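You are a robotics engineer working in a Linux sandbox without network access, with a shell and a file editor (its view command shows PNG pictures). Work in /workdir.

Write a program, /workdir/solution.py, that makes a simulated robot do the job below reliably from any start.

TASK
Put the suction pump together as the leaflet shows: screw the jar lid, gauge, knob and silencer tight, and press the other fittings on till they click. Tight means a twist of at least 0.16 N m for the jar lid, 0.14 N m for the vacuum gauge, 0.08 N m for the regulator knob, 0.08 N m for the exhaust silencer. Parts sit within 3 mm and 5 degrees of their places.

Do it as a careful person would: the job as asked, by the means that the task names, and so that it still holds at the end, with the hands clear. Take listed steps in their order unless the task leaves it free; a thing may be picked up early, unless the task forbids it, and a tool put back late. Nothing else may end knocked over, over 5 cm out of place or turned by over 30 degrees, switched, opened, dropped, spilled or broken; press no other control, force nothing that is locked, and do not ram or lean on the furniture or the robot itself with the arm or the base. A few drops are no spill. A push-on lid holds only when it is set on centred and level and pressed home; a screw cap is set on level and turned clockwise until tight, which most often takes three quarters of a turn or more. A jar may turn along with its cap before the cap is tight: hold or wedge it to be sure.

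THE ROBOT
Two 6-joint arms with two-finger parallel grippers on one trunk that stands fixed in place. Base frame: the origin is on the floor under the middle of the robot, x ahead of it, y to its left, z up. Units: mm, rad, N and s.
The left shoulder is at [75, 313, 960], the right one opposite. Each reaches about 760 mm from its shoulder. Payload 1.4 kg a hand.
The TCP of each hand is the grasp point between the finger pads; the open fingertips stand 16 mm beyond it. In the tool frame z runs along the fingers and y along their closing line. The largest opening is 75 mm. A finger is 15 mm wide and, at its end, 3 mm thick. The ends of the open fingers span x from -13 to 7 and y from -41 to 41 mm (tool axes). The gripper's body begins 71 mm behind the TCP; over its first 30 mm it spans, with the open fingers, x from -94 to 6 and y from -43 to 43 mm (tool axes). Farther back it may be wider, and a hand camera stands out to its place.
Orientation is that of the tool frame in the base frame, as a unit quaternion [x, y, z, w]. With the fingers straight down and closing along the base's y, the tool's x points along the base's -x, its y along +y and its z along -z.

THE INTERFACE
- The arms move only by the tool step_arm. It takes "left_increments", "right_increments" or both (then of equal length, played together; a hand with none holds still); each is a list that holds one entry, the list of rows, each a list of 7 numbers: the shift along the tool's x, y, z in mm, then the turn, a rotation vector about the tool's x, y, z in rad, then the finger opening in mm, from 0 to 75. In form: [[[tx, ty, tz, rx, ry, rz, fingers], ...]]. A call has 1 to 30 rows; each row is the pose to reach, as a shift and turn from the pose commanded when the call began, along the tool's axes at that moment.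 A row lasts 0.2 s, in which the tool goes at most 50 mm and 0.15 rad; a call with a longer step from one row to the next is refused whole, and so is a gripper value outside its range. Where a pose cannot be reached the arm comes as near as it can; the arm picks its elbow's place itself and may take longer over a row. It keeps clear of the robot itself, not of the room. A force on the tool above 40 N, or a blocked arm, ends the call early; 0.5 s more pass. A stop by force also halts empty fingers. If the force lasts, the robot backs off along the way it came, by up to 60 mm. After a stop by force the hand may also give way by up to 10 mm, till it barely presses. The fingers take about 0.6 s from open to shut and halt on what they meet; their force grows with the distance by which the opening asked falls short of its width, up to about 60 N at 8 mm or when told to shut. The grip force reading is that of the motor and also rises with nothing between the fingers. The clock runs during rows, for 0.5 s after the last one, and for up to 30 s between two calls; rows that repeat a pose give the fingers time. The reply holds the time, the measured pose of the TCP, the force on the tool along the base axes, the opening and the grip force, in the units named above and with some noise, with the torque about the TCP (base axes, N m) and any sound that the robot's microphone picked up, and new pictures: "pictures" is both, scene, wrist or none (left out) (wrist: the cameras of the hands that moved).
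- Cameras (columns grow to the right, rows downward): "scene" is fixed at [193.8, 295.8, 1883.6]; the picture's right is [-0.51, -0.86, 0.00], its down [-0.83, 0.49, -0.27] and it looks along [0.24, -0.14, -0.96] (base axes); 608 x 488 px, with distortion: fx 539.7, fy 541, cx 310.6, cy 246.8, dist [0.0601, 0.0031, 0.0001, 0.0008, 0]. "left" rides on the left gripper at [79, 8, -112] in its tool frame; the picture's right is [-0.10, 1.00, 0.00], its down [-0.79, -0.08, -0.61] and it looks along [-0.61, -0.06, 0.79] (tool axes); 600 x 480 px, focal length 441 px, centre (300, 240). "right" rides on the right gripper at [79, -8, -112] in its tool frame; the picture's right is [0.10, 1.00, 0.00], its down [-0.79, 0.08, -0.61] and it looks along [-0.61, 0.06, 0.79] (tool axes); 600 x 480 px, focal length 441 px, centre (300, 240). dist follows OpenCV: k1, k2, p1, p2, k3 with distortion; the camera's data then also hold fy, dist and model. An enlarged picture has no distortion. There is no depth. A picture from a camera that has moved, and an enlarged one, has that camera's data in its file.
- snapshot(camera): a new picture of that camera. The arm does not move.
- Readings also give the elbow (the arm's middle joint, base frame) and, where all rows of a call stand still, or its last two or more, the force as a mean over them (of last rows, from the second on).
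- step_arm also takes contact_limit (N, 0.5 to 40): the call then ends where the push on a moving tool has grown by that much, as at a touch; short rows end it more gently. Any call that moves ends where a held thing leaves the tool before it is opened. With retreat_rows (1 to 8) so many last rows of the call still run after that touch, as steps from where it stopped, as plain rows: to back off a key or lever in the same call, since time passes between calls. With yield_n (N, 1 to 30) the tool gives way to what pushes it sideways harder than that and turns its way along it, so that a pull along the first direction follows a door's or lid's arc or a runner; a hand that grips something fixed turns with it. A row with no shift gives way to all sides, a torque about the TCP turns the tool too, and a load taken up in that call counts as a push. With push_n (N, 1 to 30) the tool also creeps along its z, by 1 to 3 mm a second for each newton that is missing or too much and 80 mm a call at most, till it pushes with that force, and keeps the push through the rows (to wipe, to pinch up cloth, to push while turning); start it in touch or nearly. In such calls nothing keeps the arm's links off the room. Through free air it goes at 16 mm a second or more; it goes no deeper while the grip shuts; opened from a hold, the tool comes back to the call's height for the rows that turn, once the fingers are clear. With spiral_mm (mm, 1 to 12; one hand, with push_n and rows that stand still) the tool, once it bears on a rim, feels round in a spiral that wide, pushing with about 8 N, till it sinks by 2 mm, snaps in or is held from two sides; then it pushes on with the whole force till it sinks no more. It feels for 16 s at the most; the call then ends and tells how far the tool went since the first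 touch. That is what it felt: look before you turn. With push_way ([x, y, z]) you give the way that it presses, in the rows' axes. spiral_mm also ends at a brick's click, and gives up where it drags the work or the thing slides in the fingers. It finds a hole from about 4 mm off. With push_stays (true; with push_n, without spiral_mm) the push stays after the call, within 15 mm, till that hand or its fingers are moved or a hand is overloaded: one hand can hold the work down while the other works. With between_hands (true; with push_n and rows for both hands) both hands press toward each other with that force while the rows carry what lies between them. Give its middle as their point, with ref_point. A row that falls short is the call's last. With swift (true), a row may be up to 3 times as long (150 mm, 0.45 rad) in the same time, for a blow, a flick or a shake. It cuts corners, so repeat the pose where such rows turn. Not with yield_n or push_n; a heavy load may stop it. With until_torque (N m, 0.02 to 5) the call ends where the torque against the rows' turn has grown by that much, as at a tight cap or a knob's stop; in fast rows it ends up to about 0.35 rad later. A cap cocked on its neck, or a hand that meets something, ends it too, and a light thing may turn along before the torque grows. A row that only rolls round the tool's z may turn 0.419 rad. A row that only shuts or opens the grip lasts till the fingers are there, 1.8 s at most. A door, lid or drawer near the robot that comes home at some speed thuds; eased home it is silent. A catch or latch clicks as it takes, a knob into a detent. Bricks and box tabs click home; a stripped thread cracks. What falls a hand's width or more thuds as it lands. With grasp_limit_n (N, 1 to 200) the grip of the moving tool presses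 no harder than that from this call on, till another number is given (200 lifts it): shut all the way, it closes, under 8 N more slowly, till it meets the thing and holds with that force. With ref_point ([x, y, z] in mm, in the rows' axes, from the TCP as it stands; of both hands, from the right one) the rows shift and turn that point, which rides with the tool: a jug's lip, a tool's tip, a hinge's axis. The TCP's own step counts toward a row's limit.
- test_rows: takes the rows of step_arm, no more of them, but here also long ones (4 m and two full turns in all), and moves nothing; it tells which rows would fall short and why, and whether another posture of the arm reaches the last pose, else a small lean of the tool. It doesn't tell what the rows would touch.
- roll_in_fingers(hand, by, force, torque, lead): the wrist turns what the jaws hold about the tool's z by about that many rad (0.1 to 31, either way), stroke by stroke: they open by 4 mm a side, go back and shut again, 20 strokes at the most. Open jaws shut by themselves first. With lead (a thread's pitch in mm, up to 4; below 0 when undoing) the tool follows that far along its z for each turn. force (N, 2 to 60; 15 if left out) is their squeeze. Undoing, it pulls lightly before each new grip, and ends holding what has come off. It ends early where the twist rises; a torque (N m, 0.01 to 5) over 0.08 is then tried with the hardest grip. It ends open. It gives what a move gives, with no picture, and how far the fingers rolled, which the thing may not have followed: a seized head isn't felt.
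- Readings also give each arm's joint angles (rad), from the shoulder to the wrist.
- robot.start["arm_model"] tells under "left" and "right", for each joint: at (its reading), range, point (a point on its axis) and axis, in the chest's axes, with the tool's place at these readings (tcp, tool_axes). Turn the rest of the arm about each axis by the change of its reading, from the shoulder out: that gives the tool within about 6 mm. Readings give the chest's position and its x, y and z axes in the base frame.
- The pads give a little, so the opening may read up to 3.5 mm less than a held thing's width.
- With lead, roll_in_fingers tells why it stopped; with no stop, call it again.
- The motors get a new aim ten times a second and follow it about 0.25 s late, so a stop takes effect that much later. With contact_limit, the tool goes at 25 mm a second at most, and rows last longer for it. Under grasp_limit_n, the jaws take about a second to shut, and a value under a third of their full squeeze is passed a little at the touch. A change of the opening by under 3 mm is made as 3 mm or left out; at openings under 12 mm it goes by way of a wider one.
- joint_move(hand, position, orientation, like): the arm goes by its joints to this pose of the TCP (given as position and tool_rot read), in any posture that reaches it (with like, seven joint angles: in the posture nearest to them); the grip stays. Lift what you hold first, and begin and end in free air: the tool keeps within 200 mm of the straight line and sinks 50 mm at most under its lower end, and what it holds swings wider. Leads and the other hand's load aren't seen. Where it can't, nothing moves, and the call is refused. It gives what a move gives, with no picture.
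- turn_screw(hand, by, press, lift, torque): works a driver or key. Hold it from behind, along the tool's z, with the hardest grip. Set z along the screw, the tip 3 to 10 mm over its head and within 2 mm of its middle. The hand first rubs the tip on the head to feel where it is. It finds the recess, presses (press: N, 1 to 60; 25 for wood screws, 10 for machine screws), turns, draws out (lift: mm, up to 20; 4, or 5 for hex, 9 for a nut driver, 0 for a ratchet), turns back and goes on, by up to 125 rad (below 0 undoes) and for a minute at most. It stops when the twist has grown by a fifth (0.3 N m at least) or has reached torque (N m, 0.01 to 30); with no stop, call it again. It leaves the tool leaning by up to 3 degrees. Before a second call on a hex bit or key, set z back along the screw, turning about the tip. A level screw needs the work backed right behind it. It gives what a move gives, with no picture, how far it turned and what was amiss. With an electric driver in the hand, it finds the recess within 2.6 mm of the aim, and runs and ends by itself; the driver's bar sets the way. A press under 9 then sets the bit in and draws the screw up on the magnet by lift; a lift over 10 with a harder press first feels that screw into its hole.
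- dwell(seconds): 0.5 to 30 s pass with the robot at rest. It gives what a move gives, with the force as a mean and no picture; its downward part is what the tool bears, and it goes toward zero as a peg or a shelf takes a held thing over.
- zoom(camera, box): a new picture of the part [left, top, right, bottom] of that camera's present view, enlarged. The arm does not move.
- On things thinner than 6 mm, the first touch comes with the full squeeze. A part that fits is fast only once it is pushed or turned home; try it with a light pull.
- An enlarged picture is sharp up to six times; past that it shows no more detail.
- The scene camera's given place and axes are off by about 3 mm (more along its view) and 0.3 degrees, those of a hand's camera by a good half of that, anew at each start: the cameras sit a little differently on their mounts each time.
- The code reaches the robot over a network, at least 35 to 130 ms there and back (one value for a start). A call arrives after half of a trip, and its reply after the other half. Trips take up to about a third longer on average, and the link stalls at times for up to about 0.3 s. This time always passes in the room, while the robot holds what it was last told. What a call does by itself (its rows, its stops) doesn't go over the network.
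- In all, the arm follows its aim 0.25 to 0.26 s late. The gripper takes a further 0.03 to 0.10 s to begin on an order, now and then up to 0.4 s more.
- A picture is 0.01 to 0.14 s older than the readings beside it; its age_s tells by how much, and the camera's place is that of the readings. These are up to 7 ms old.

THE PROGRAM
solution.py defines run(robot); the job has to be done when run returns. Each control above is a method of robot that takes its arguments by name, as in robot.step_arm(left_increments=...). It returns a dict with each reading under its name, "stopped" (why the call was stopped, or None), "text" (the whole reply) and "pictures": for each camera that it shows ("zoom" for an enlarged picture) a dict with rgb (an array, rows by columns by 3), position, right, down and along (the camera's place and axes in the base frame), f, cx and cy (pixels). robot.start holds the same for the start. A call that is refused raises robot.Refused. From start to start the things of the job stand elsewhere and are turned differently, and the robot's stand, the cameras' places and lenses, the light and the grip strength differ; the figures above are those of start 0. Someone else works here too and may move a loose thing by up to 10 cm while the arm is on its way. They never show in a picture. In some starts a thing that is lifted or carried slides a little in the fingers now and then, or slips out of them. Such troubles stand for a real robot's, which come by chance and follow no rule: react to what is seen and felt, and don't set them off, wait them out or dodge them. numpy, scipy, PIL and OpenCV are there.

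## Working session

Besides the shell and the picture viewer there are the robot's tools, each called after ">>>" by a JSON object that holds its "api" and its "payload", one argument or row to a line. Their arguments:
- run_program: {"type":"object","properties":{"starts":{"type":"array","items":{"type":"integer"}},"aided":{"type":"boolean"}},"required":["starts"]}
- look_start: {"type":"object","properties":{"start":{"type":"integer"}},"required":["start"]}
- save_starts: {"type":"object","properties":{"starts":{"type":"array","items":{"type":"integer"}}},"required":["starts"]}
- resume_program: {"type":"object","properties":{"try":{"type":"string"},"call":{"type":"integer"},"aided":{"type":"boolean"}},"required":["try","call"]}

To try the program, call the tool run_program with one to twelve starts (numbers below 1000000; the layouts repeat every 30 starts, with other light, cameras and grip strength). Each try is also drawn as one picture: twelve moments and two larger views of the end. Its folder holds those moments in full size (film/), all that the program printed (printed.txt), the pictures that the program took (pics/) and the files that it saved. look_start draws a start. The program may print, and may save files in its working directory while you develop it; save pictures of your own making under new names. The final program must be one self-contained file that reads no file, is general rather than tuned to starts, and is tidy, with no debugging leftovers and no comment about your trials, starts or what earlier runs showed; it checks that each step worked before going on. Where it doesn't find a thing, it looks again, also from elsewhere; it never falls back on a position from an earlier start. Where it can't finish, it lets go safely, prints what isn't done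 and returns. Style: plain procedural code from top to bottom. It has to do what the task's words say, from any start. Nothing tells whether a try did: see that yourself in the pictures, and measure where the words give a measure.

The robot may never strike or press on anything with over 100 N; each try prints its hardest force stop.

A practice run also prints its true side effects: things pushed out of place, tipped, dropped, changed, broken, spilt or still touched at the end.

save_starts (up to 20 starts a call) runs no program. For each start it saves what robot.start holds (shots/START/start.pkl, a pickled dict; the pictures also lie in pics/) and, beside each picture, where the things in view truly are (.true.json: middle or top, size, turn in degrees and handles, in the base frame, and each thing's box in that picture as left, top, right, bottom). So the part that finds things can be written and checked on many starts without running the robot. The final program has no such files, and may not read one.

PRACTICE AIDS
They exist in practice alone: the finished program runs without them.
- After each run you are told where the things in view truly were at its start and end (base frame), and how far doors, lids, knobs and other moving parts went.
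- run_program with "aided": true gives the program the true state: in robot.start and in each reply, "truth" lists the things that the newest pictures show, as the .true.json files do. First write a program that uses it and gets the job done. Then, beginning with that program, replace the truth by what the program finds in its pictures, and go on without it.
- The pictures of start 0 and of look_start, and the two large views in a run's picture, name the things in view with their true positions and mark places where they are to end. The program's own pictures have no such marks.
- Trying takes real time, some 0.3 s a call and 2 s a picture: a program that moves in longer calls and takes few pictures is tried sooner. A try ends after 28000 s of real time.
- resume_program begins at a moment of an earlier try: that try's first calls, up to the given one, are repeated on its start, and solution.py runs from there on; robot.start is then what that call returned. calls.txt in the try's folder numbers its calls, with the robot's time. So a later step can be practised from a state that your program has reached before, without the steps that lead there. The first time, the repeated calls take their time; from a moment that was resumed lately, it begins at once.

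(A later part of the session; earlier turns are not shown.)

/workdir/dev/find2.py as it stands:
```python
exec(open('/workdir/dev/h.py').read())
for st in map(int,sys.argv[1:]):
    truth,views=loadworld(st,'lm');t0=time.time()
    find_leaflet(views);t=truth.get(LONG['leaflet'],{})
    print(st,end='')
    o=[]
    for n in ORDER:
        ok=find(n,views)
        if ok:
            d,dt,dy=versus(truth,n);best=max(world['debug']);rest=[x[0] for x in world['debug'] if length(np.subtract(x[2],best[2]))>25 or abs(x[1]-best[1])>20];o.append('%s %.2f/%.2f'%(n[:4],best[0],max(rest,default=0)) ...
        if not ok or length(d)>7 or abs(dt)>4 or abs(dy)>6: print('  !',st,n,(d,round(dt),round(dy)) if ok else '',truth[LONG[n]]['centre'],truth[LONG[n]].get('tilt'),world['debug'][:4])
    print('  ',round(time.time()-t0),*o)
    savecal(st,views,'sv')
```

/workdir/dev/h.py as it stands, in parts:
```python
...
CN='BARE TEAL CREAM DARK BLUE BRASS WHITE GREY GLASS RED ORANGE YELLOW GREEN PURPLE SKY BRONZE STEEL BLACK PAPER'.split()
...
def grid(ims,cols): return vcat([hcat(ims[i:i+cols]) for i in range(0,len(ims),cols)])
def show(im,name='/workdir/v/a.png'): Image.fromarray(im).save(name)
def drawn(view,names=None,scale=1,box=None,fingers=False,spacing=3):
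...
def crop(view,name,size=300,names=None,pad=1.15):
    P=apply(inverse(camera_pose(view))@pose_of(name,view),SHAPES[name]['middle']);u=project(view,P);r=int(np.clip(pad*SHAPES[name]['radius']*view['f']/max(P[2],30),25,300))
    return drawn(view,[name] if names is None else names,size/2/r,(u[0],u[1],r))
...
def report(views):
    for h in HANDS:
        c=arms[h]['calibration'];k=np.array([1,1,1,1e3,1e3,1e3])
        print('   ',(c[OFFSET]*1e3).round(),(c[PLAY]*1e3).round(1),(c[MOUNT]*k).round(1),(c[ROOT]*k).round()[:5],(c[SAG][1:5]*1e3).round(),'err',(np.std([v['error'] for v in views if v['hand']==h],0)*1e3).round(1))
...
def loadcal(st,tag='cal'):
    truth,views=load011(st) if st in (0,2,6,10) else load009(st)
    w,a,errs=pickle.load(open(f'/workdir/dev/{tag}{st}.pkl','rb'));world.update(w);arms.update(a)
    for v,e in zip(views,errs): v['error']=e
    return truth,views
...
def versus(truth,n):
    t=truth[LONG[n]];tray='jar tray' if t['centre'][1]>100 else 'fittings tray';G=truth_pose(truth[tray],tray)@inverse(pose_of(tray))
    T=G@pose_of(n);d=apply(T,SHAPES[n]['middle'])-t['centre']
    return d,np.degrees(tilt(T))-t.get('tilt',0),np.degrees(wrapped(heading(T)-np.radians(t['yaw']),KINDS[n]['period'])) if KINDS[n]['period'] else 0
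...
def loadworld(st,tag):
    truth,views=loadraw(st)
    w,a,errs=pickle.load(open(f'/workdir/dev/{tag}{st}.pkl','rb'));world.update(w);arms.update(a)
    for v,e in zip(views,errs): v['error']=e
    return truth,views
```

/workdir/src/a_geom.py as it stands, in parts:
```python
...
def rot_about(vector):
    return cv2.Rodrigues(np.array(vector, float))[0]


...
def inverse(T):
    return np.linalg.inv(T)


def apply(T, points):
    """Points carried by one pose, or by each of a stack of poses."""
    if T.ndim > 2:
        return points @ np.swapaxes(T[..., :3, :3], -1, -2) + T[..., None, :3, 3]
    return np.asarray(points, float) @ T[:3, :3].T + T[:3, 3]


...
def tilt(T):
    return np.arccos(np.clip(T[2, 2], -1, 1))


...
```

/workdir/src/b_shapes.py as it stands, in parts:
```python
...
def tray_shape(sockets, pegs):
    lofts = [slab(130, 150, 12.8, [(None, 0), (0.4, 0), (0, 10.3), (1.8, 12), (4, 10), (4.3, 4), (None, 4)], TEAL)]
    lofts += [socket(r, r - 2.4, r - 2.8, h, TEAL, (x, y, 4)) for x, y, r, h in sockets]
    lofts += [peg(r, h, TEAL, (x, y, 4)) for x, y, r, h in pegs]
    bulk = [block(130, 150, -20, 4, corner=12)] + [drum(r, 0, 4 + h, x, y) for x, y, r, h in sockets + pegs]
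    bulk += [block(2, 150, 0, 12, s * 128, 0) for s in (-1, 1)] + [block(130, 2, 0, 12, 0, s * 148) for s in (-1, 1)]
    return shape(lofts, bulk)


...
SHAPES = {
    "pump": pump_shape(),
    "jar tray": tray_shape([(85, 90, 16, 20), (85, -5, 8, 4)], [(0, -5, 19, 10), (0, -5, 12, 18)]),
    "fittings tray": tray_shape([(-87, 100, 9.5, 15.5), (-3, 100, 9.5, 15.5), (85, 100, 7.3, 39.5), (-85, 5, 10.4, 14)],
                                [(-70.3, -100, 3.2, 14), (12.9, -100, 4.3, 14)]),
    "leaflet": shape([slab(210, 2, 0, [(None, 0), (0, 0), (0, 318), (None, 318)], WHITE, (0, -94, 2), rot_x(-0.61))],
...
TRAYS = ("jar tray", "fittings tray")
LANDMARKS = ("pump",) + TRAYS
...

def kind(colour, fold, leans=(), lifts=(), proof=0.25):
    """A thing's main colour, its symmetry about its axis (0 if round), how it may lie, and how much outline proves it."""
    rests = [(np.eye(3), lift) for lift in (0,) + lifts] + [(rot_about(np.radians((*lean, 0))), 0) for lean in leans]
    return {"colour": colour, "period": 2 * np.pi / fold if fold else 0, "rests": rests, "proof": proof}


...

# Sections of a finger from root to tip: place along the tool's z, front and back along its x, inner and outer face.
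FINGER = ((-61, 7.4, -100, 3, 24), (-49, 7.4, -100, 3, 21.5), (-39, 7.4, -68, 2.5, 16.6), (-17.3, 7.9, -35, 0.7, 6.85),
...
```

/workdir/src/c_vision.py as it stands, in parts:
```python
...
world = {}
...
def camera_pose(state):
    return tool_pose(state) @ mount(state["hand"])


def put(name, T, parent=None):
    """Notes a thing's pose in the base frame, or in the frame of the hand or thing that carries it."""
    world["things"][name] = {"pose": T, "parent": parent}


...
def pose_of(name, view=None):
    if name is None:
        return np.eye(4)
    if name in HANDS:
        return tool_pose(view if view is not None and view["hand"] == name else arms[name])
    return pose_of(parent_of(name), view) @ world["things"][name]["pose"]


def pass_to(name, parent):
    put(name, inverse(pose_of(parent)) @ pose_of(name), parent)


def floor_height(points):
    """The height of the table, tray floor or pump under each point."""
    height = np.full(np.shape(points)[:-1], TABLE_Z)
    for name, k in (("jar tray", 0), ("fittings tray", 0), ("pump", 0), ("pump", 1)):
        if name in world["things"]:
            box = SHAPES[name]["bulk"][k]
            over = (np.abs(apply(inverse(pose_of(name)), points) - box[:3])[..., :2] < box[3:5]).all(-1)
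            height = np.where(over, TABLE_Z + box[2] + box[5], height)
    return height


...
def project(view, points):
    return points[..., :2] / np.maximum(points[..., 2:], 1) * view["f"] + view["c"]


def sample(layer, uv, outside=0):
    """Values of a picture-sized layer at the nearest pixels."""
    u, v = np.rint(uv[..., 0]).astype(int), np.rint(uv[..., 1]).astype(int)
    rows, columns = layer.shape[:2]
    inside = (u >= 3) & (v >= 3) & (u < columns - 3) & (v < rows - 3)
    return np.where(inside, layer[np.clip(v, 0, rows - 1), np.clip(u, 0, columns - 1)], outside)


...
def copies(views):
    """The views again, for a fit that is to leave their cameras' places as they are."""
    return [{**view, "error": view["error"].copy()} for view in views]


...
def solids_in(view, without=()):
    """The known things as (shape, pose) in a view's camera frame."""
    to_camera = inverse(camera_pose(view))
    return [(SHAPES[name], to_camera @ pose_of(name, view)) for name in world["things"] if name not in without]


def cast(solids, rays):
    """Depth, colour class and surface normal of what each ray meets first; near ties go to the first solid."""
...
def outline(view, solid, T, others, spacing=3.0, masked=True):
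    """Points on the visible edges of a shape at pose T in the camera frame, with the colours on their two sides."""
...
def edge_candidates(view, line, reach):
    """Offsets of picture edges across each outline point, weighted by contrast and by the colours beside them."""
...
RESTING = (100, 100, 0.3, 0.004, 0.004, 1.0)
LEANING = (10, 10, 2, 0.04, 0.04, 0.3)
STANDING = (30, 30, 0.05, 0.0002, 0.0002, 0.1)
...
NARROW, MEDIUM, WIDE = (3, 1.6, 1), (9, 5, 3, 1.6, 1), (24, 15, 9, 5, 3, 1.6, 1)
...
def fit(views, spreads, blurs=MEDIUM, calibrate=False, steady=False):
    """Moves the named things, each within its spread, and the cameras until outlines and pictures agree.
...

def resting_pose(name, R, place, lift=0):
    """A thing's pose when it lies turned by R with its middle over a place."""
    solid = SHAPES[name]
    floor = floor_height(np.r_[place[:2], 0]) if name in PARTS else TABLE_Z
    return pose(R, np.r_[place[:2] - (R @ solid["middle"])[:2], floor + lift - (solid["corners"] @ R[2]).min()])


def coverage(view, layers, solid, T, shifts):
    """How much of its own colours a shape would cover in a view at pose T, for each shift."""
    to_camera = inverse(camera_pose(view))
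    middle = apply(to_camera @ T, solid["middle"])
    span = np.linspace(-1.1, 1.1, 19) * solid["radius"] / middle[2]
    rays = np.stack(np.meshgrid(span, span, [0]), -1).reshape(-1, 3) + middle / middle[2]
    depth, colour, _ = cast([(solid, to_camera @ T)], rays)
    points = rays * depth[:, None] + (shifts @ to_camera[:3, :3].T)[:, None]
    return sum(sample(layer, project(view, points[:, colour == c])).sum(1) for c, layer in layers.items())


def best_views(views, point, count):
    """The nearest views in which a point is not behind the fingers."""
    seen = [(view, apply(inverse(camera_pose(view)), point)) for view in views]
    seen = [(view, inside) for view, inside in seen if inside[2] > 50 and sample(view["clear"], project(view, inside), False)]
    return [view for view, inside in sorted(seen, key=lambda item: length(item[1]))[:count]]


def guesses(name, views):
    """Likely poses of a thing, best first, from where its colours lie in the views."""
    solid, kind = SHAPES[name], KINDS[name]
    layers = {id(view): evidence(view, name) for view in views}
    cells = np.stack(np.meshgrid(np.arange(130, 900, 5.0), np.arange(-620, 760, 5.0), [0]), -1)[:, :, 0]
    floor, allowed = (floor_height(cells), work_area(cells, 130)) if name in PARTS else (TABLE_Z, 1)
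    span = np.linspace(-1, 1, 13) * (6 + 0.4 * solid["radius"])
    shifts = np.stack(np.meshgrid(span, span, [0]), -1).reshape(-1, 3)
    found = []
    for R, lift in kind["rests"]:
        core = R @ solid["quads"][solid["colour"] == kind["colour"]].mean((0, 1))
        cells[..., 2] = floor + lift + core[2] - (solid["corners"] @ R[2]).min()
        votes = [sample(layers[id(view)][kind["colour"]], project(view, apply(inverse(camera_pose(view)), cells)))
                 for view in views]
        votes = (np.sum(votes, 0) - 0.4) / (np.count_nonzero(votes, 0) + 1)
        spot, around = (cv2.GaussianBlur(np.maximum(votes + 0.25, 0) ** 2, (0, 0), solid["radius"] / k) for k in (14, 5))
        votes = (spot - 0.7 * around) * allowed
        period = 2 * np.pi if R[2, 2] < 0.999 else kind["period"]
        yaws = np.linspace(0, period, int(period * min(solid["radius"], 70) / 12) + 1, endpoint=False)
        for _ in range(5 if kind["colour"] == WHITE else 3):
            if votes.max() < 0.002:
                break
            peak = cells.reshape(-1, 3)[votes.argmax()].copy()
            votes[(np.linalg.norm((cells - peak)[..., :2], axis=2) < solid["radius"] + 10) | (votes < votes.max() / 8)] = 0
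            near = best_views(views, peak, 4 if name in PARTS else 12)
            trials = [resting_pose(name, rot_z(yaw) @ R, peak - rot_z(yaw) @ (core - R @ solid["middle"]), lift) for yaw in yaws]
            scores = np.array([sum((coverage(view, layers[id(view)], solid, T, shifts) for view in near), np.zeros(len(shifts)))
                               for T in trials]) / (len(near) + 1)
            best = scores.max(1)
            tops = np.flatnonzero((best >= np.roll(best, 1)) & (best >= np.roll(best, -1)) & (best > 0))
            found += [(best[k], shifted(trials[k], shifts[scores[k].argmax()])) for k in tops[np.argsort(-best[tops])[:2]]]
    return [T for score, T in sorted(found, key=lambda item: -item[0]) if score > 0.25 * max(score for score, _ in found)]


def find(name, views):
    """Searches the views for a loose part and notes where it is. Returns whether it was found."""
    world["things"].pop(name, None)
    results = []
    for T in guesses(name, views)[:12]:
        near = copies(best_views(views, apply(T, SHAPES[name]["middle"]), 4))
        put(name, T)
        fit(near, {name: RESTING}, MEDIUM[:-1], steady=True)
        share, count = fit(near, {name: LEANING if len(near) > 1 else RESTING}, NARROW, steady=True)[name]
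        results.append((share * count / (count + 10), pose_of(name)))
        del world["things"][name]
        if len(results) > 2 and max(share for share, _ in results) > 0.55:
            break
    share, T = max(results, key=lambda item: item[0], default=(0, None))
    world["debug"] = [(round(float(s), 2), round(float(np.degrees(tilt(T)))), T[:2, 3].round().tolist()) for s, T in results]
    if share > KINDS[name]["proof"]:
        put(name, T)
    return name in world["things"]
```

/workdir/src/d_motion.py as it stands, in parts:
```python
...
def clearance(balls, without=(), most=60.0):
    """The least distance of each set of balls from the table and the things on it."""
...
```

View /workdir/v/a.png

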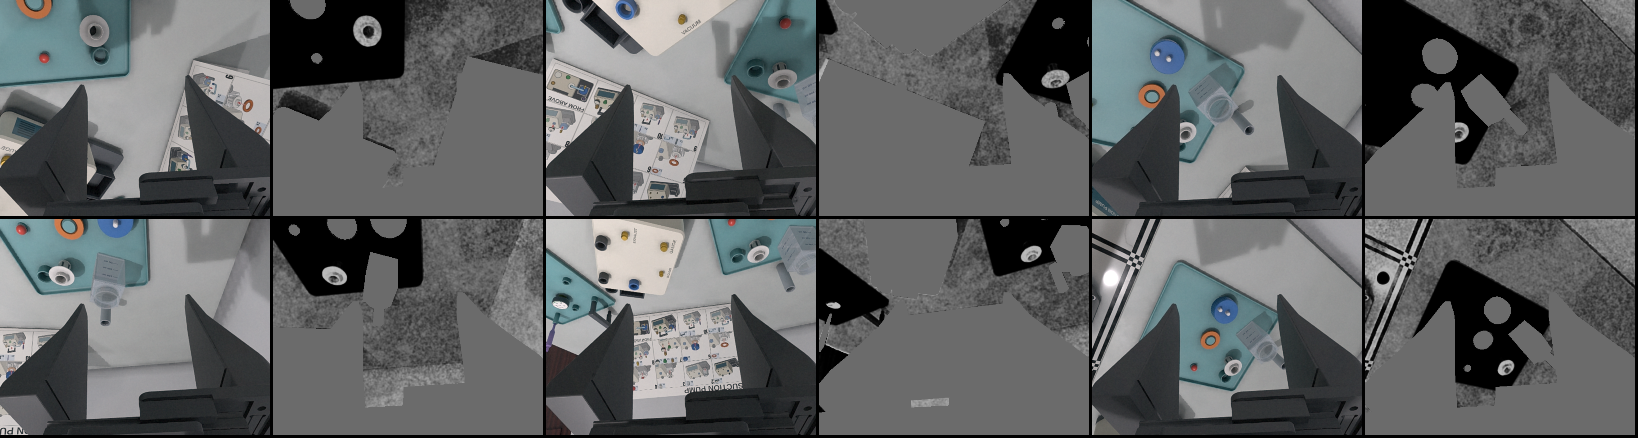

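```bash
cd /workdir && python - <<'EOF'
s=open('src/c_vision.py').read()
a=s.index('def coverage(');b=s.index('def best_views')
s=s[:a]+'''def coverage(view, layers, name, T, shifts):
    """For each shift of a thing from pose T, how much more its colours show within its outline than around it."""
    solid, to_camera = SHAPES[name], inverse(camera_pose(view))
    middle = apply(to_camera @ T, solid["middle"])
    span = np.linspace(-1.1, 1.1, 19) * solid["radius"] / middle[2]
    rays = np.stack(np.meshgrid(span, span, [0]), -1).reshape(-1, 3) + middle / middle[2]
    depth, colour, _ = cast([(solid, to_camera @ T)], rays)
    around = colour == BARE
    uv = project(view, rays * np.where(around, middle[2], depth)[:, None] + (shifts @ to_camera[:3, :3].T)[:, None])
    within = sum(sample(layer, uv[:, colour == c]).sum(1) for c, layer in layers.items())
    return within - 0.5 * (~around).sum() * sample(layers[KINDS[name]["colour"]], uv[:, around][:, ::3]).mean(1)


'''+s[b:]
s=s.replace("coverage(view, layers[id(view)], solid, T, shifts)","coverage(view, layers[id(view)], name, T, shifts)")
a=s.index('def find(name')
s=s[:a]+'''def locate(name, views, spread=LEANING):
    """Fits a loose part from about the right pose, upright if it nearly is. Returns how well the views bear it out."""
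    views = copies(best_views(views, middle_of(name), 4))
    fit(views, {name: RESTING}, MEDIUM[:-1], steady=True)
    if len(views) < 2 or name in LEVEL and tilt(pose_of(name)) < 0.1:
        spread = RESTING
    share, count = fit(views, {name: spread}, NARROW, steady=True)[name]
    return share * count / (count + 10)


def find(name, views):
    """Searches the views for a loose part and notes where it is. Returns whether it was found."""
    world["things"].pop(name, None)
    results = []
    for T in guesses(name, views)[:12]:
        put(name, T)
        share = locate(name, views)
        if clearance(np.c_[[middle_of(name)], 0], TRAYS + (name,)) > 7:
            results.append((share, pose_of(name)))
        del world["things"][name]
        if len(results) > 2 and max(share for share, _ in results) > KINDS[name]["proof"] + 0.15:
            break
    share, T = max(results, key=lambda item: item[0], default=(0, None))
    world["debug"] = [(round(float(s), 2), round(float(np.degrees(tilt(T)))), T[:2, 3].round().tolist()) for s, T in results]
    if share > KINDS[name]["proof"]:
        put(name, T)
    return name in world["things"]
'''
s=s.replace('''def locate(name, views, spread=LEANING):
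    """Fits a loose part from about the right pose, upright if it nearly is. Returns how well the views bear it out."""
    views = copies(best_views(views, middle_of(name), 4))
    fit(views, {name: RESTING}, MEDIUM[:-1], steady=True)
    if len(views) < 2 or name in LEVEL and tilt(pose_of(name)) < 0.1:
        spread = RESTING
    share, count = fit(views, {name: spread}, NARROW, steady=True)[name]
    return share * count / (count + 10)
''','''def locate(name, views):
    """Fits a loose part from about the right pose; it leans only if that fits better. Returns how well it fits."""
    views = copies(best_views(views, middle_of(name), 4))
    share, count = fit(views, {name: RESTING}, steady=True)[name]
    resting = pose_of(name)
    leaning = fit(views, {name: LEANING}, NARROW, steady=True)[name][0] if len(views) > 1 and share > 0.15 else 0
    if leaning < share + 0.06 and not (name in ("pipe", "handle") and leaning > share):
        put(name, resting)
    return max(share, leaning) * count / (count + 10)
''')
s=s.replace('''def pass_to(''','''def middle_of(name):
    return apply(pose_of(name), SHAPES[name]["middle"])


def pass_to(''')
open('src/c_vision.py','w').write(s)
s=open('src/b_shapes.py').read()
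a=s.index('def kind(');b=s.index('# Sections of a finger')
s=s[:a]+'''def kind(colour, fold, proof=0.3, leans=(), lifts=()):
    """A thing's main colour, its symmetry about its axis (0 if round), how much outline proves it, and how it may lie."""
    rests = [(np.eye(3), lift) for lift in (0,) + lifts] + [(rot_about(np.radians((*lean, 0))), 0) for lean in leans]
    return {"colour": colour, "period": 2 * np.pi / fold if fold else 0, "rests": rests, "proof": proof}


KINDS = {
    "pump": kind(CREAM, 1, 0.4),
    "jar tray": kind(TEAL, 2, 0.2),
    "fittings tray": kind(TEAL, 2, 0.2),
    "jar": kind(GLASS, 4, 0.3, ((90, 0),)),
    "cage": kind(WHITE, 0, 0.36, ((71, 0), (132, 0), (180, 0))),
    "ball": kind(RED, 0, 0.25),
    "gasket": kind(ORANGE, 0, 0.25, lifts=(10,)),
    "lid": kind(BLUE, 1, 0.3, ((90, 0), (-152, 0))),
    "silencer": kind(BRONZE, 0, 0.25, ((90, 0), (180, 0))),
    "knob": kind(GREEN, 0, 0.3, ((90, 0), (180, 0))),
    "gauge": kind(WHITE, 0, 0.28, ((90, 0),)),
    "elbow": kind(YELLOW, 1, 0.3, ((0, 90), (0, -90))),
    "filter": kind(WHITE, 0, 0.27, ((45, 0), (132, 0))),
    "holster": kind(GREY, 0, 0.36, ((90, 0),)),
    "pipe": kind(SKY, 1, 0.32, ((96, 0), (-96, 0))),
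    "wand": kind(PURPLE, 0, 0.3, ((90, 0),)),
    "handle": kind(DARK, 2, 0.32, ((88, 0), (180, 0))),
}

'''+s[b:]
open('src/b_shapes.py','w').write(s)
EOF
(python dev/find2.py 0 1 2 3 4 > /tmp/a.txt & python dev/find2.py 7 8 9 11 13 > /tmp/b.txt; wait); cat /tmp/a.txt /tmp/b.txt | sed 's/ball.*pipe/pipe/'
```

```text
0   49 pipe 0.49/0.00 jar 0.42/0.25 hols 0.66/0.32 cage 0.62/0.25 filt 0.40/0.26 gaug 0.49/0.21 hand 0.56/0.17
1  ! 1 gasket (array([ 1.55, -3.47, -8.08]), 0, 0) [498.0, 350.0, 756.0] 0 [(0.5, 0, [500.0, 351.0]), (0.54, 0, [502.0, 350.0]), (0.51, 0, [500.0, 351.0])]
   59 pipe 0.54/0.00 jar 0.53/0.26 hols 0.70/0.38 cage 0.57/0.14 filt 0.45/0.24 gaug 0.46/0.12 hand 0.55/0.14
2   48 pipe 0.53/0.23 jar 0.47/0.10 hols 0.63/0.24 cage 0.70/0.34 filt 0.43/0.12 gaug 0.40/0.10 hand 0.49/0.25
3   41 pipe 0.59/0.25 jar 0.53/0.23 hols 0.69/0.32 cage 0.64/0.19 filt 0.40/0.21 gaug 0.48/0.20 hand 0.48/0.13
4   43 pipe 0.56/0.26 jar 0.48/0.26 hols 0.58/0.28 cage 0.66/0.20 filt 0.38/0.21 gaug 0.46/0.12 hand 0.41/0.25
7   50 pipe 0.51/0.18 jar 0.52/0.22 hols 0.48/0.38 cage 0.70/0.34 filt 0.38/0.22 gaug 0.49/0.18 hand 0.51/0.11
8   59 pipe 0.45/0.20 jar 0.47/0.24 hols 0.66/0.34 cage 0.59/0.30 filt 0.39/0.27 gaug 0.48/0.19 hand 0.56/0.10
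9   49 pipe 0.57/0.23 jar 0.40/0.28 hols 0.66/0.31 cage 0.56/0.12 filt 0.40/0.27 gaug 0.46/0.14 hand 0.56/0.17
11  ! 11 knob (array([-1.09,  0.31, -2.64]), 9, 0) [311.0, -100.0, 758.0] 0 [(0.5, 9, [306.0, -99.0]), (0.31, 180, [310.0, -97.0]), (0.3, 180, [310.0, -97.0])]
   41 pipe 0.53/0.17 jar 0.54/0.12 hols 0.62/0.40 cage 0.72/0.24 filt 0.39/0.33 gaug 0.48/0.14 hand 0.50/0.20
13   40 pipe 0.56/0.11 jar 0.49/0.12 hols 0.58/0.28 cage 0.59/0.29 filt 0.39/0.27 gaug 0.54/0.14 hand 0.51/0.20
```

```bash
cd /workdir && cat > /tmp/t.py <<'EOF'
exec(open('/workdir/dev/h.py').read())
ims=[]
for st,n in ((1,'gasket'),(11,'knob')):
    truth,views=loadworld(st,'sv');report(views)
    print([(m,versus(truth,m)[0].round().tolist()) for m in PARTS])
    for v in best_views(views,middle_of(n),5): ims.append(crop(v,n,300,list(world['things']),3))
show(grid(ims,5))
EOF
rm -f v/a.png; python /tmp/t.py
```

```text
    [ -9.  -1.   3. -37.   6.  -4.] [-2.1  0.1 -1.  -1.  -2.1 -1. ] [-0.1 -0.1 -0.8 -3.6  0.4  2.1] [ -8.  -3.  -5.   6. -15.] [ 2. -0.  2.  3.] err [2.  2.1 1.  3.  2.4 3.5]
    [-10.  13.  -8.  23. -28. -85.] [-3.3 -2.2 -0.3 -0.9 -2.  -2.1] [ 0.6  1.2  0.6  2.1 -0.1  0.8] [  6.   3.  -7.  -7. -22.] [ 2. -0.  4.  3.] err [1.7 1.9 0.9 2.6 2.  2.3]
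[('jar', [-0.0, -2.0, -1.0]), ('cage', [-0.0, -2.0, -0.0]), ('ball', [-0.0, -2.0, -1.0]), ('gasket', [2.0, -3.0, -8.0]), ('lid', [-1.0, -2.0, -1.0]), ('silencer', [-1.0, -1.0, -2.0]), ('knob', [-1.0, -1.0, -2.0]), ('gauge', [-1.0, -1.0, -1.0]), ('elbow', [-1.0, -3.0, -2.0]), ('filter', [-0.0, 0.0, -1.0]), ('holster', [-1.0, -1.0, -1.0]), ('pipe', [-1.0, 0.0, -2.0]), ('wand', [-1.0, -1.0, -0.0]), ('handle', [-0.0, -1.0, -2.0])]
    [ -7.  -5. -11.   7.   3.   6.] [-1.7 -1.  -1.9 -0.1 -2.  -1.6] [-0.8 -0.7  1.9 -1.6 -4.2  3.8] [ -8.  -1.  -9.   5. -12.] [ 1. -0.  0.  3.] err [1.6 1.7 1.1 1.7 2.  2.8]
    [ -9.  -6.  -6.  66. -43. -40.] [-1.9 -1.9 -0.1 -1.1 -1.1 -0.3] [ 0.5  1.1 -0.3  5.  -0.8 -1.1] [11.  0. -8. -2. -8.] [ 0. -0.  8.  3.] err [1.4 1.1 0.8 3.8 2.2 2.4]
[('jar', [-1.0, -2.0, 0.0]), ('cage', [-1.0, -2.0, 0.0]), ('ball', [-1.0, -1.0, -1.0]), ('gasket', [-1.0, -1.0, 1.0]), ('lid', [-1.0, -2.0, 0.0]), ('silencer', [-1.0, -1.0, -0.0]), ('knob', [-1.0, 0.0, -3.0]), ('gauge', [-0.0, -0.0, -1.0]), ('elbow', [-0.0, -1.0, 0.0]), ('filter', [-1.0, -0.0, -0.0]), ('holster', [-1.0, -2.0, -1.0]), ('pipe', [2.0, 0.0, -3.0]), ('wand', [-1.0, -1.0, -0.0]), ('handle', [-1.0, 0.0, 0.0])]
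```

View /workdir/v/a.png

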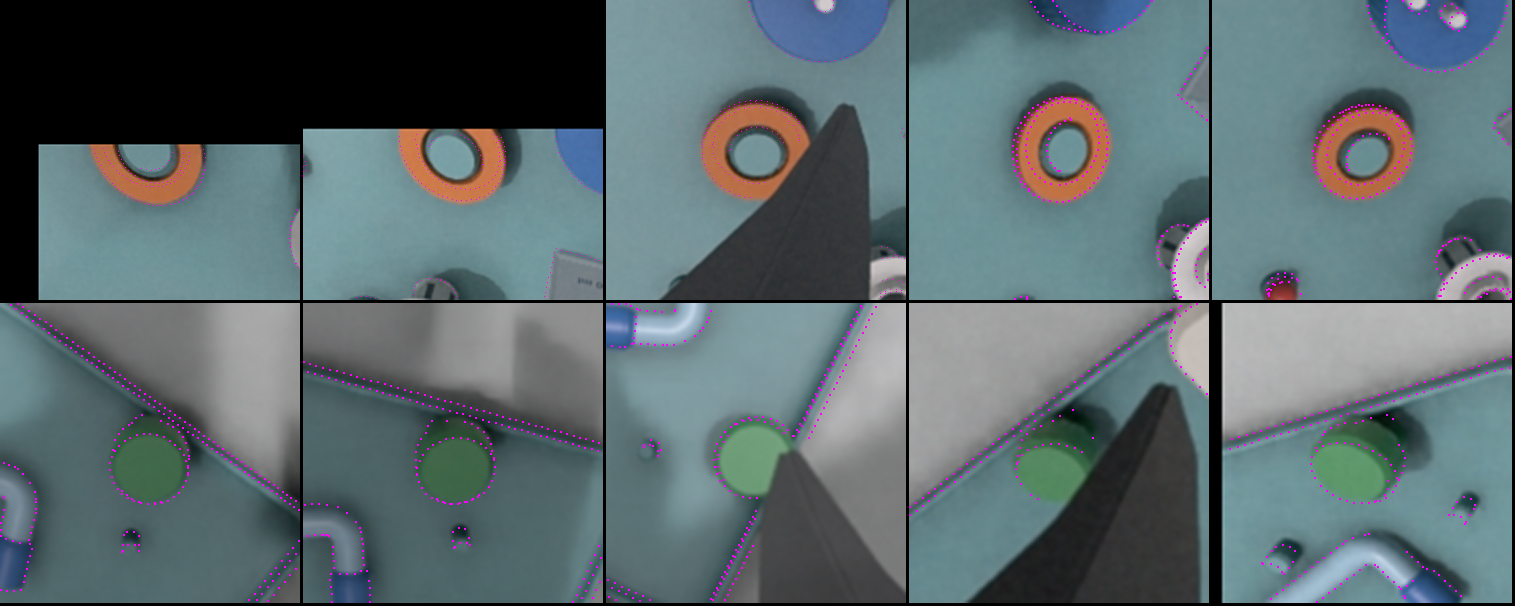

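```bash
cd /workdir && cat > /tmp/t.py <<'EOF'
exec(open('/workdir/dev/h.py').read())
from collections import defaultdict
P=defaultdict(list);ims=[]
for st in (0,2,6,10):
    truth,views=loadcal(st)
    for v in views:
        C=inverse(camera_pose(v))
        for n in TRAYS:
            T=C@pose_of(n);l=outline(v,SHAPES[n],T,solids_in(v,[n]),6)
            if len(l['uv'])<5: continue
            o,w=edge_candidates(v,l,5);loc=apply(inverse(T),l['points']);k=w.argmax(1);off=o[np.arange(len(k)),k]*l['points'][:,2]/v['f'];ww=w.max(1)
            for i in np.flatnonzero((l['face']<SHAPES[n]['groups'][0][1])&(l['points'][:,2]<300)):
                P[(round(loc[i,2],1),CN[l['outer'][i]])].append((off[i],ww[i]))
    c=[]
    for v in views:
        for n in TRAYS:
            for sx in (-1,1):
              for sy in (-1,1):
                p=apply(inverse(camera_pose(v))@pose_of(n),(sx*118,sy*138,8));u=project(v,p)
                if p[2]>50 and all(sample(v['clear'],u+d,False) for d in ((30,30),(-30,-30),(30,-30),(-30,30))): c.append((p[2],len(c),v,n,u))
    for z,_,v,n,u in sorted(c)[:6:3]: ims.append(drawn(v,[n],3.5,(u[0],u[1],50),spacing=6))
for k,x in sorted(P.items()):
    x=np.array(x)
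    if len(x)>200: print(k,len(x),'w',x[:,1].mean().round(2),np.percentile(x[x[:,1]>.3,0],[10,25,50,75,90]))
show(grid(ims,4))
EOF
rm -f v/a.png; python /tmp/t.py
```

```text
(np.float64(-0.0), 'BARE') 625 w 0.66 [-0.53 -0.15  0.14  0.64  1.13]
(np.float64(4.0), 'TEAL') 1310 w 0.83 [-1.1  -0.04  0.82  2.62  3.21]
(np.float64(10.0), 'TEAL') 1662 w 0.83 [-2.19 -0.78  1.61  2.13  2.48]
(np.float64(10.3), 'BARE') 1686 w 0.76 [-0.25  0.16  0.62  1.23  2.03]
(np.float64(10.3), 'TEAL') 1027 w 0.88 [-2.79 -2.52 -2.06 -0.68 -0.3 ]
```

View /workdir/v/a.png

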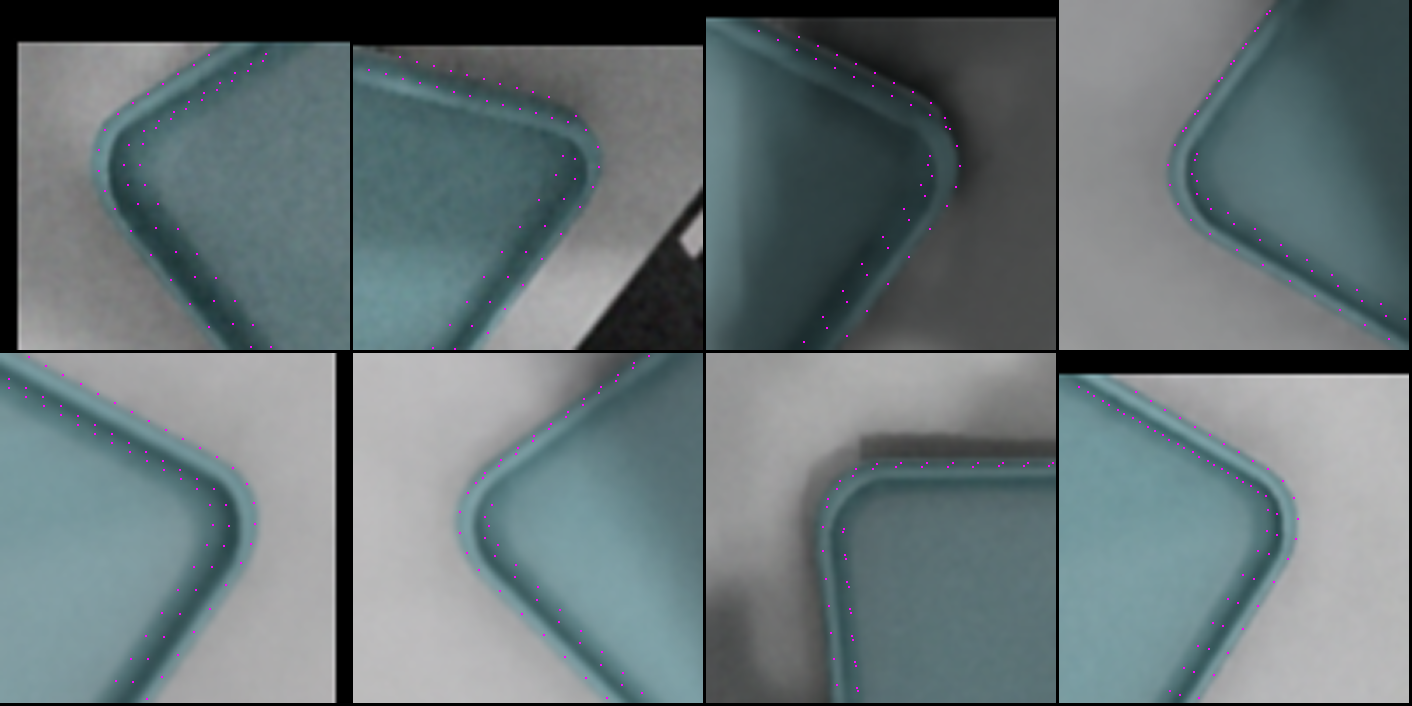

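```bash
cd /workdir && python - <<'EOF'
s=open('src/b_shapes.py').read()
s=s.replace("[(None, 0), (0.4, 0), (0, 10.3), (1.8, 12), (4, 10), (4.3, 4), (None, 4)], TEAL)]","[(None, 0), (0.2, 0), (0, 11.7), (3.7, 11.7), (4, 6), (4.5, 5), (5.5, 4.3), (7, 4), (None, 4)],\n                  TEAL)]")
s=s.replace('''def kind(colour, fold, proof=0.3, leans=(), lifts=()):''','''def kind(colour, fold, proof, leans=()):''')
s=s.replace('''    rests = [(np.eye(3), lift) for lift in (0,) + lifts] + [(rot_about(np.radians((*lean, 0))), 0) for lean in leans]''','''    rests = [np.eye(3)] + [rot_about(np.radians((*lean, 0))) for lean in leans]''')
s=s.replace(", lifts=(10,)","")
open('src/b_shapes.py','w').write(s)
s=open('src/c_vision.py').read()
s=s.replace('(("jar tray", 0), ("fittings tray", 0), ("pump", 0), ("pump", 1))','(("jar tray", 0), ("jar tray", 3), ("fittings tray", 0), ("pump", 0), ("pump", 1))')
s=s.replace("def resting_pose(name, R, place, lift=0):","def resting_pose(name, R, place):").replace("floor + lift - (solid","floor - (solid").replace("for R, lift in kind","for R in kind").replace("floor + lift + core[2]","floor + core[2]").replace('solid["middle"]), lift) for yaw','solid["middle"])) for yaw')
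open('src/c_vision.py','w').write(s)
s=open('/tmp/t.py').read()
s=s.replace("    truth,views=loadcal(st)\n","    truth,views=loadcal(st);print({k:round(float(x[0]),2) for k,x in fit(views,{n:STANDING if n in LANDMARKS else RESTING for n in world['things']},(3,2,1.5,1,1),True).items()});report(views)\n")
open('/tmp/t.py','w').write(s)
EOF
python /tmp/t.py
```

```text
{'pump': 0.68, 'jar tray': 0.43, 'fittings tray': 0.45, 'jar': 0.43, 'cage': 0.6, 'ball': 0.82, 'gasket': 0.53, 'lid': 0.6, 'knob': 0.64, 'gauge': 0.5, 'elbow': 0.7, 'filter': 0.38, 'holster': 0.76, 'pipe': 0.52, 'wand': 0.65}
    [ -6.   5.   1. -91. -49.  37.] [-1.2  0.4 -0.1 -1.2 -2.4 -0.7] [ 0.2 -1.  -3.  -2.1 -0.8  0.9] [-11.   2.   2.   3. -10.] [ 3.  0.  2. 13.] err [2.4 1.4 0.9 2.1 2.3 2. ]
    [ -8.  -9.  10.   7.  -7. -52.] [-2.  -0.9 -0.3 -0.3 -1.5 -0.1] [ 3.9 -1.4 -1.8  1.4 -3.3 -1.4] [10. -2. -0. -8. -3.] [ 4.  1. 18.  8.] err [3.  1.1 1.  2.3 2.6 2.4]
{'pump': 0.67, 'jar tray': 0.45, 'fittings tray': 0.44, 'jar': 0.49, 'cage': 0.64, 'ball': 0.82, 'gasket': 0.52, 'lid': 0.6, 'knob': 0.6, 'gauge': 0.42, 'elbow': 0.66, 'holster': 0.74, 'wand': 0.7}
    [ -1.  13. -10.  76.   1.  38.] [-2.3 -0.4  0.8 -1.2 -2.  -0.1] [ 0.3 -0.8 -3.  -3.1 -0.1 -0.8] [ 11.   1.  -7.  -0. -17.] [ 2.  1. 36.  5.] err [2.2 1.3 0.9 3.  1.8 2.3]
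    [  1.   8. -14. -10.  17.  32.] [-1.4  0.2 -0.4 -1.1 -1.4 -0.5] [0.8 2.  0.6 2.3 1.  1.3] [-11.  -1.  -2.  -8. -14.] [ 2.  3. 17.  3.] err [2.3 1.8 1.2 3.  1.9 2.5]
{'pump': 0.63, 'jar tray': 0.41, 'fittings tray': 0.41, 'jar': 0.38, 'cage': 0.57, 'ball': 0.8, 'gasket': 0.54, 'lid': 0.61, 'knob': 0.64, 'gauge': 0.44, 'elbow': 0.57, 'filter': 0.38, 'holster': 0.7, 'wand': 0.67}
    [  0.  12.   6. -56.   1.  47.] [-2.5 -1.1 -1.3 -1.1 -3.2 -1. ] [-0.1  0.4  0.6  0.1  1.   0.8] [-12.   1.   5.   3. -10.] [1. 2. 8. 8.] err [2.2 1.8 1.3 2.8 2.1 1.8]
    [ -1.   6.   6.  30. -10. -15.] [-2.3 -1.   0.1 -0.3 -3.  -0.7] [-0.9 -0.9  0.5  2.5  0.4 -3. ] [ 11.  -1.  -1.  -5. -13.] [4. 2. 9. 5.] err [2.2 2.  1.3 3.1 2.  2.4]
{'pump': 0.68, 'jar tray': 0.42, 'fittings tray': 0.43, 'jar': 0.51, 'cage': 0.66, 'ball': 0.83, 'gasket': 0.51, 'lid': 0.59, 'knob': 0.69, 'gauge': 0.48, 'elbow': 0.61, 'filter': 0.44, 'holster': 0.77, 'wand': 0.69, 'handle': 0.43}
    [  1.  12.   1. -24.  34. -71.] [-2.1 -1.1 -0.7 -0.9 -3.  -0.6] [ 2.7 -0.4 -3.6 -0.  -2.8 -2.2] [ -6.  -1.   2.  -0. -10.] [ 2.  1. 21. 15.] err [2.3 1.6 0.9 2.9 2.3 2. ]
    [  0.   8.   7.   5. -13.  22.] [-2.5  0.6  0.3 -0.8 -2.2 -0.7] [ 3.6  0.5 -4.1  0.7 -3.5  2.2] [  6.   1.  -1.  -1. -17.] [ 6.  1. 17. 13.] err [2.5 2.  0.9 2.3 2.8 2.6]
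(np.float64(-0.0), 'BARE') 656 w 0.67 [-1.02 -0.57 -0.15  0.14  0.78]
(np.float64(11.7), 'BARE') 1724 w 0.76 [-0.64 -0.4  -0.09  0.33  1.8 ]
(np.float64(11.7), 'TEAL') 3292 w 0.85 [-2.57 -2.05 -0.09  0.96  1.72]
```

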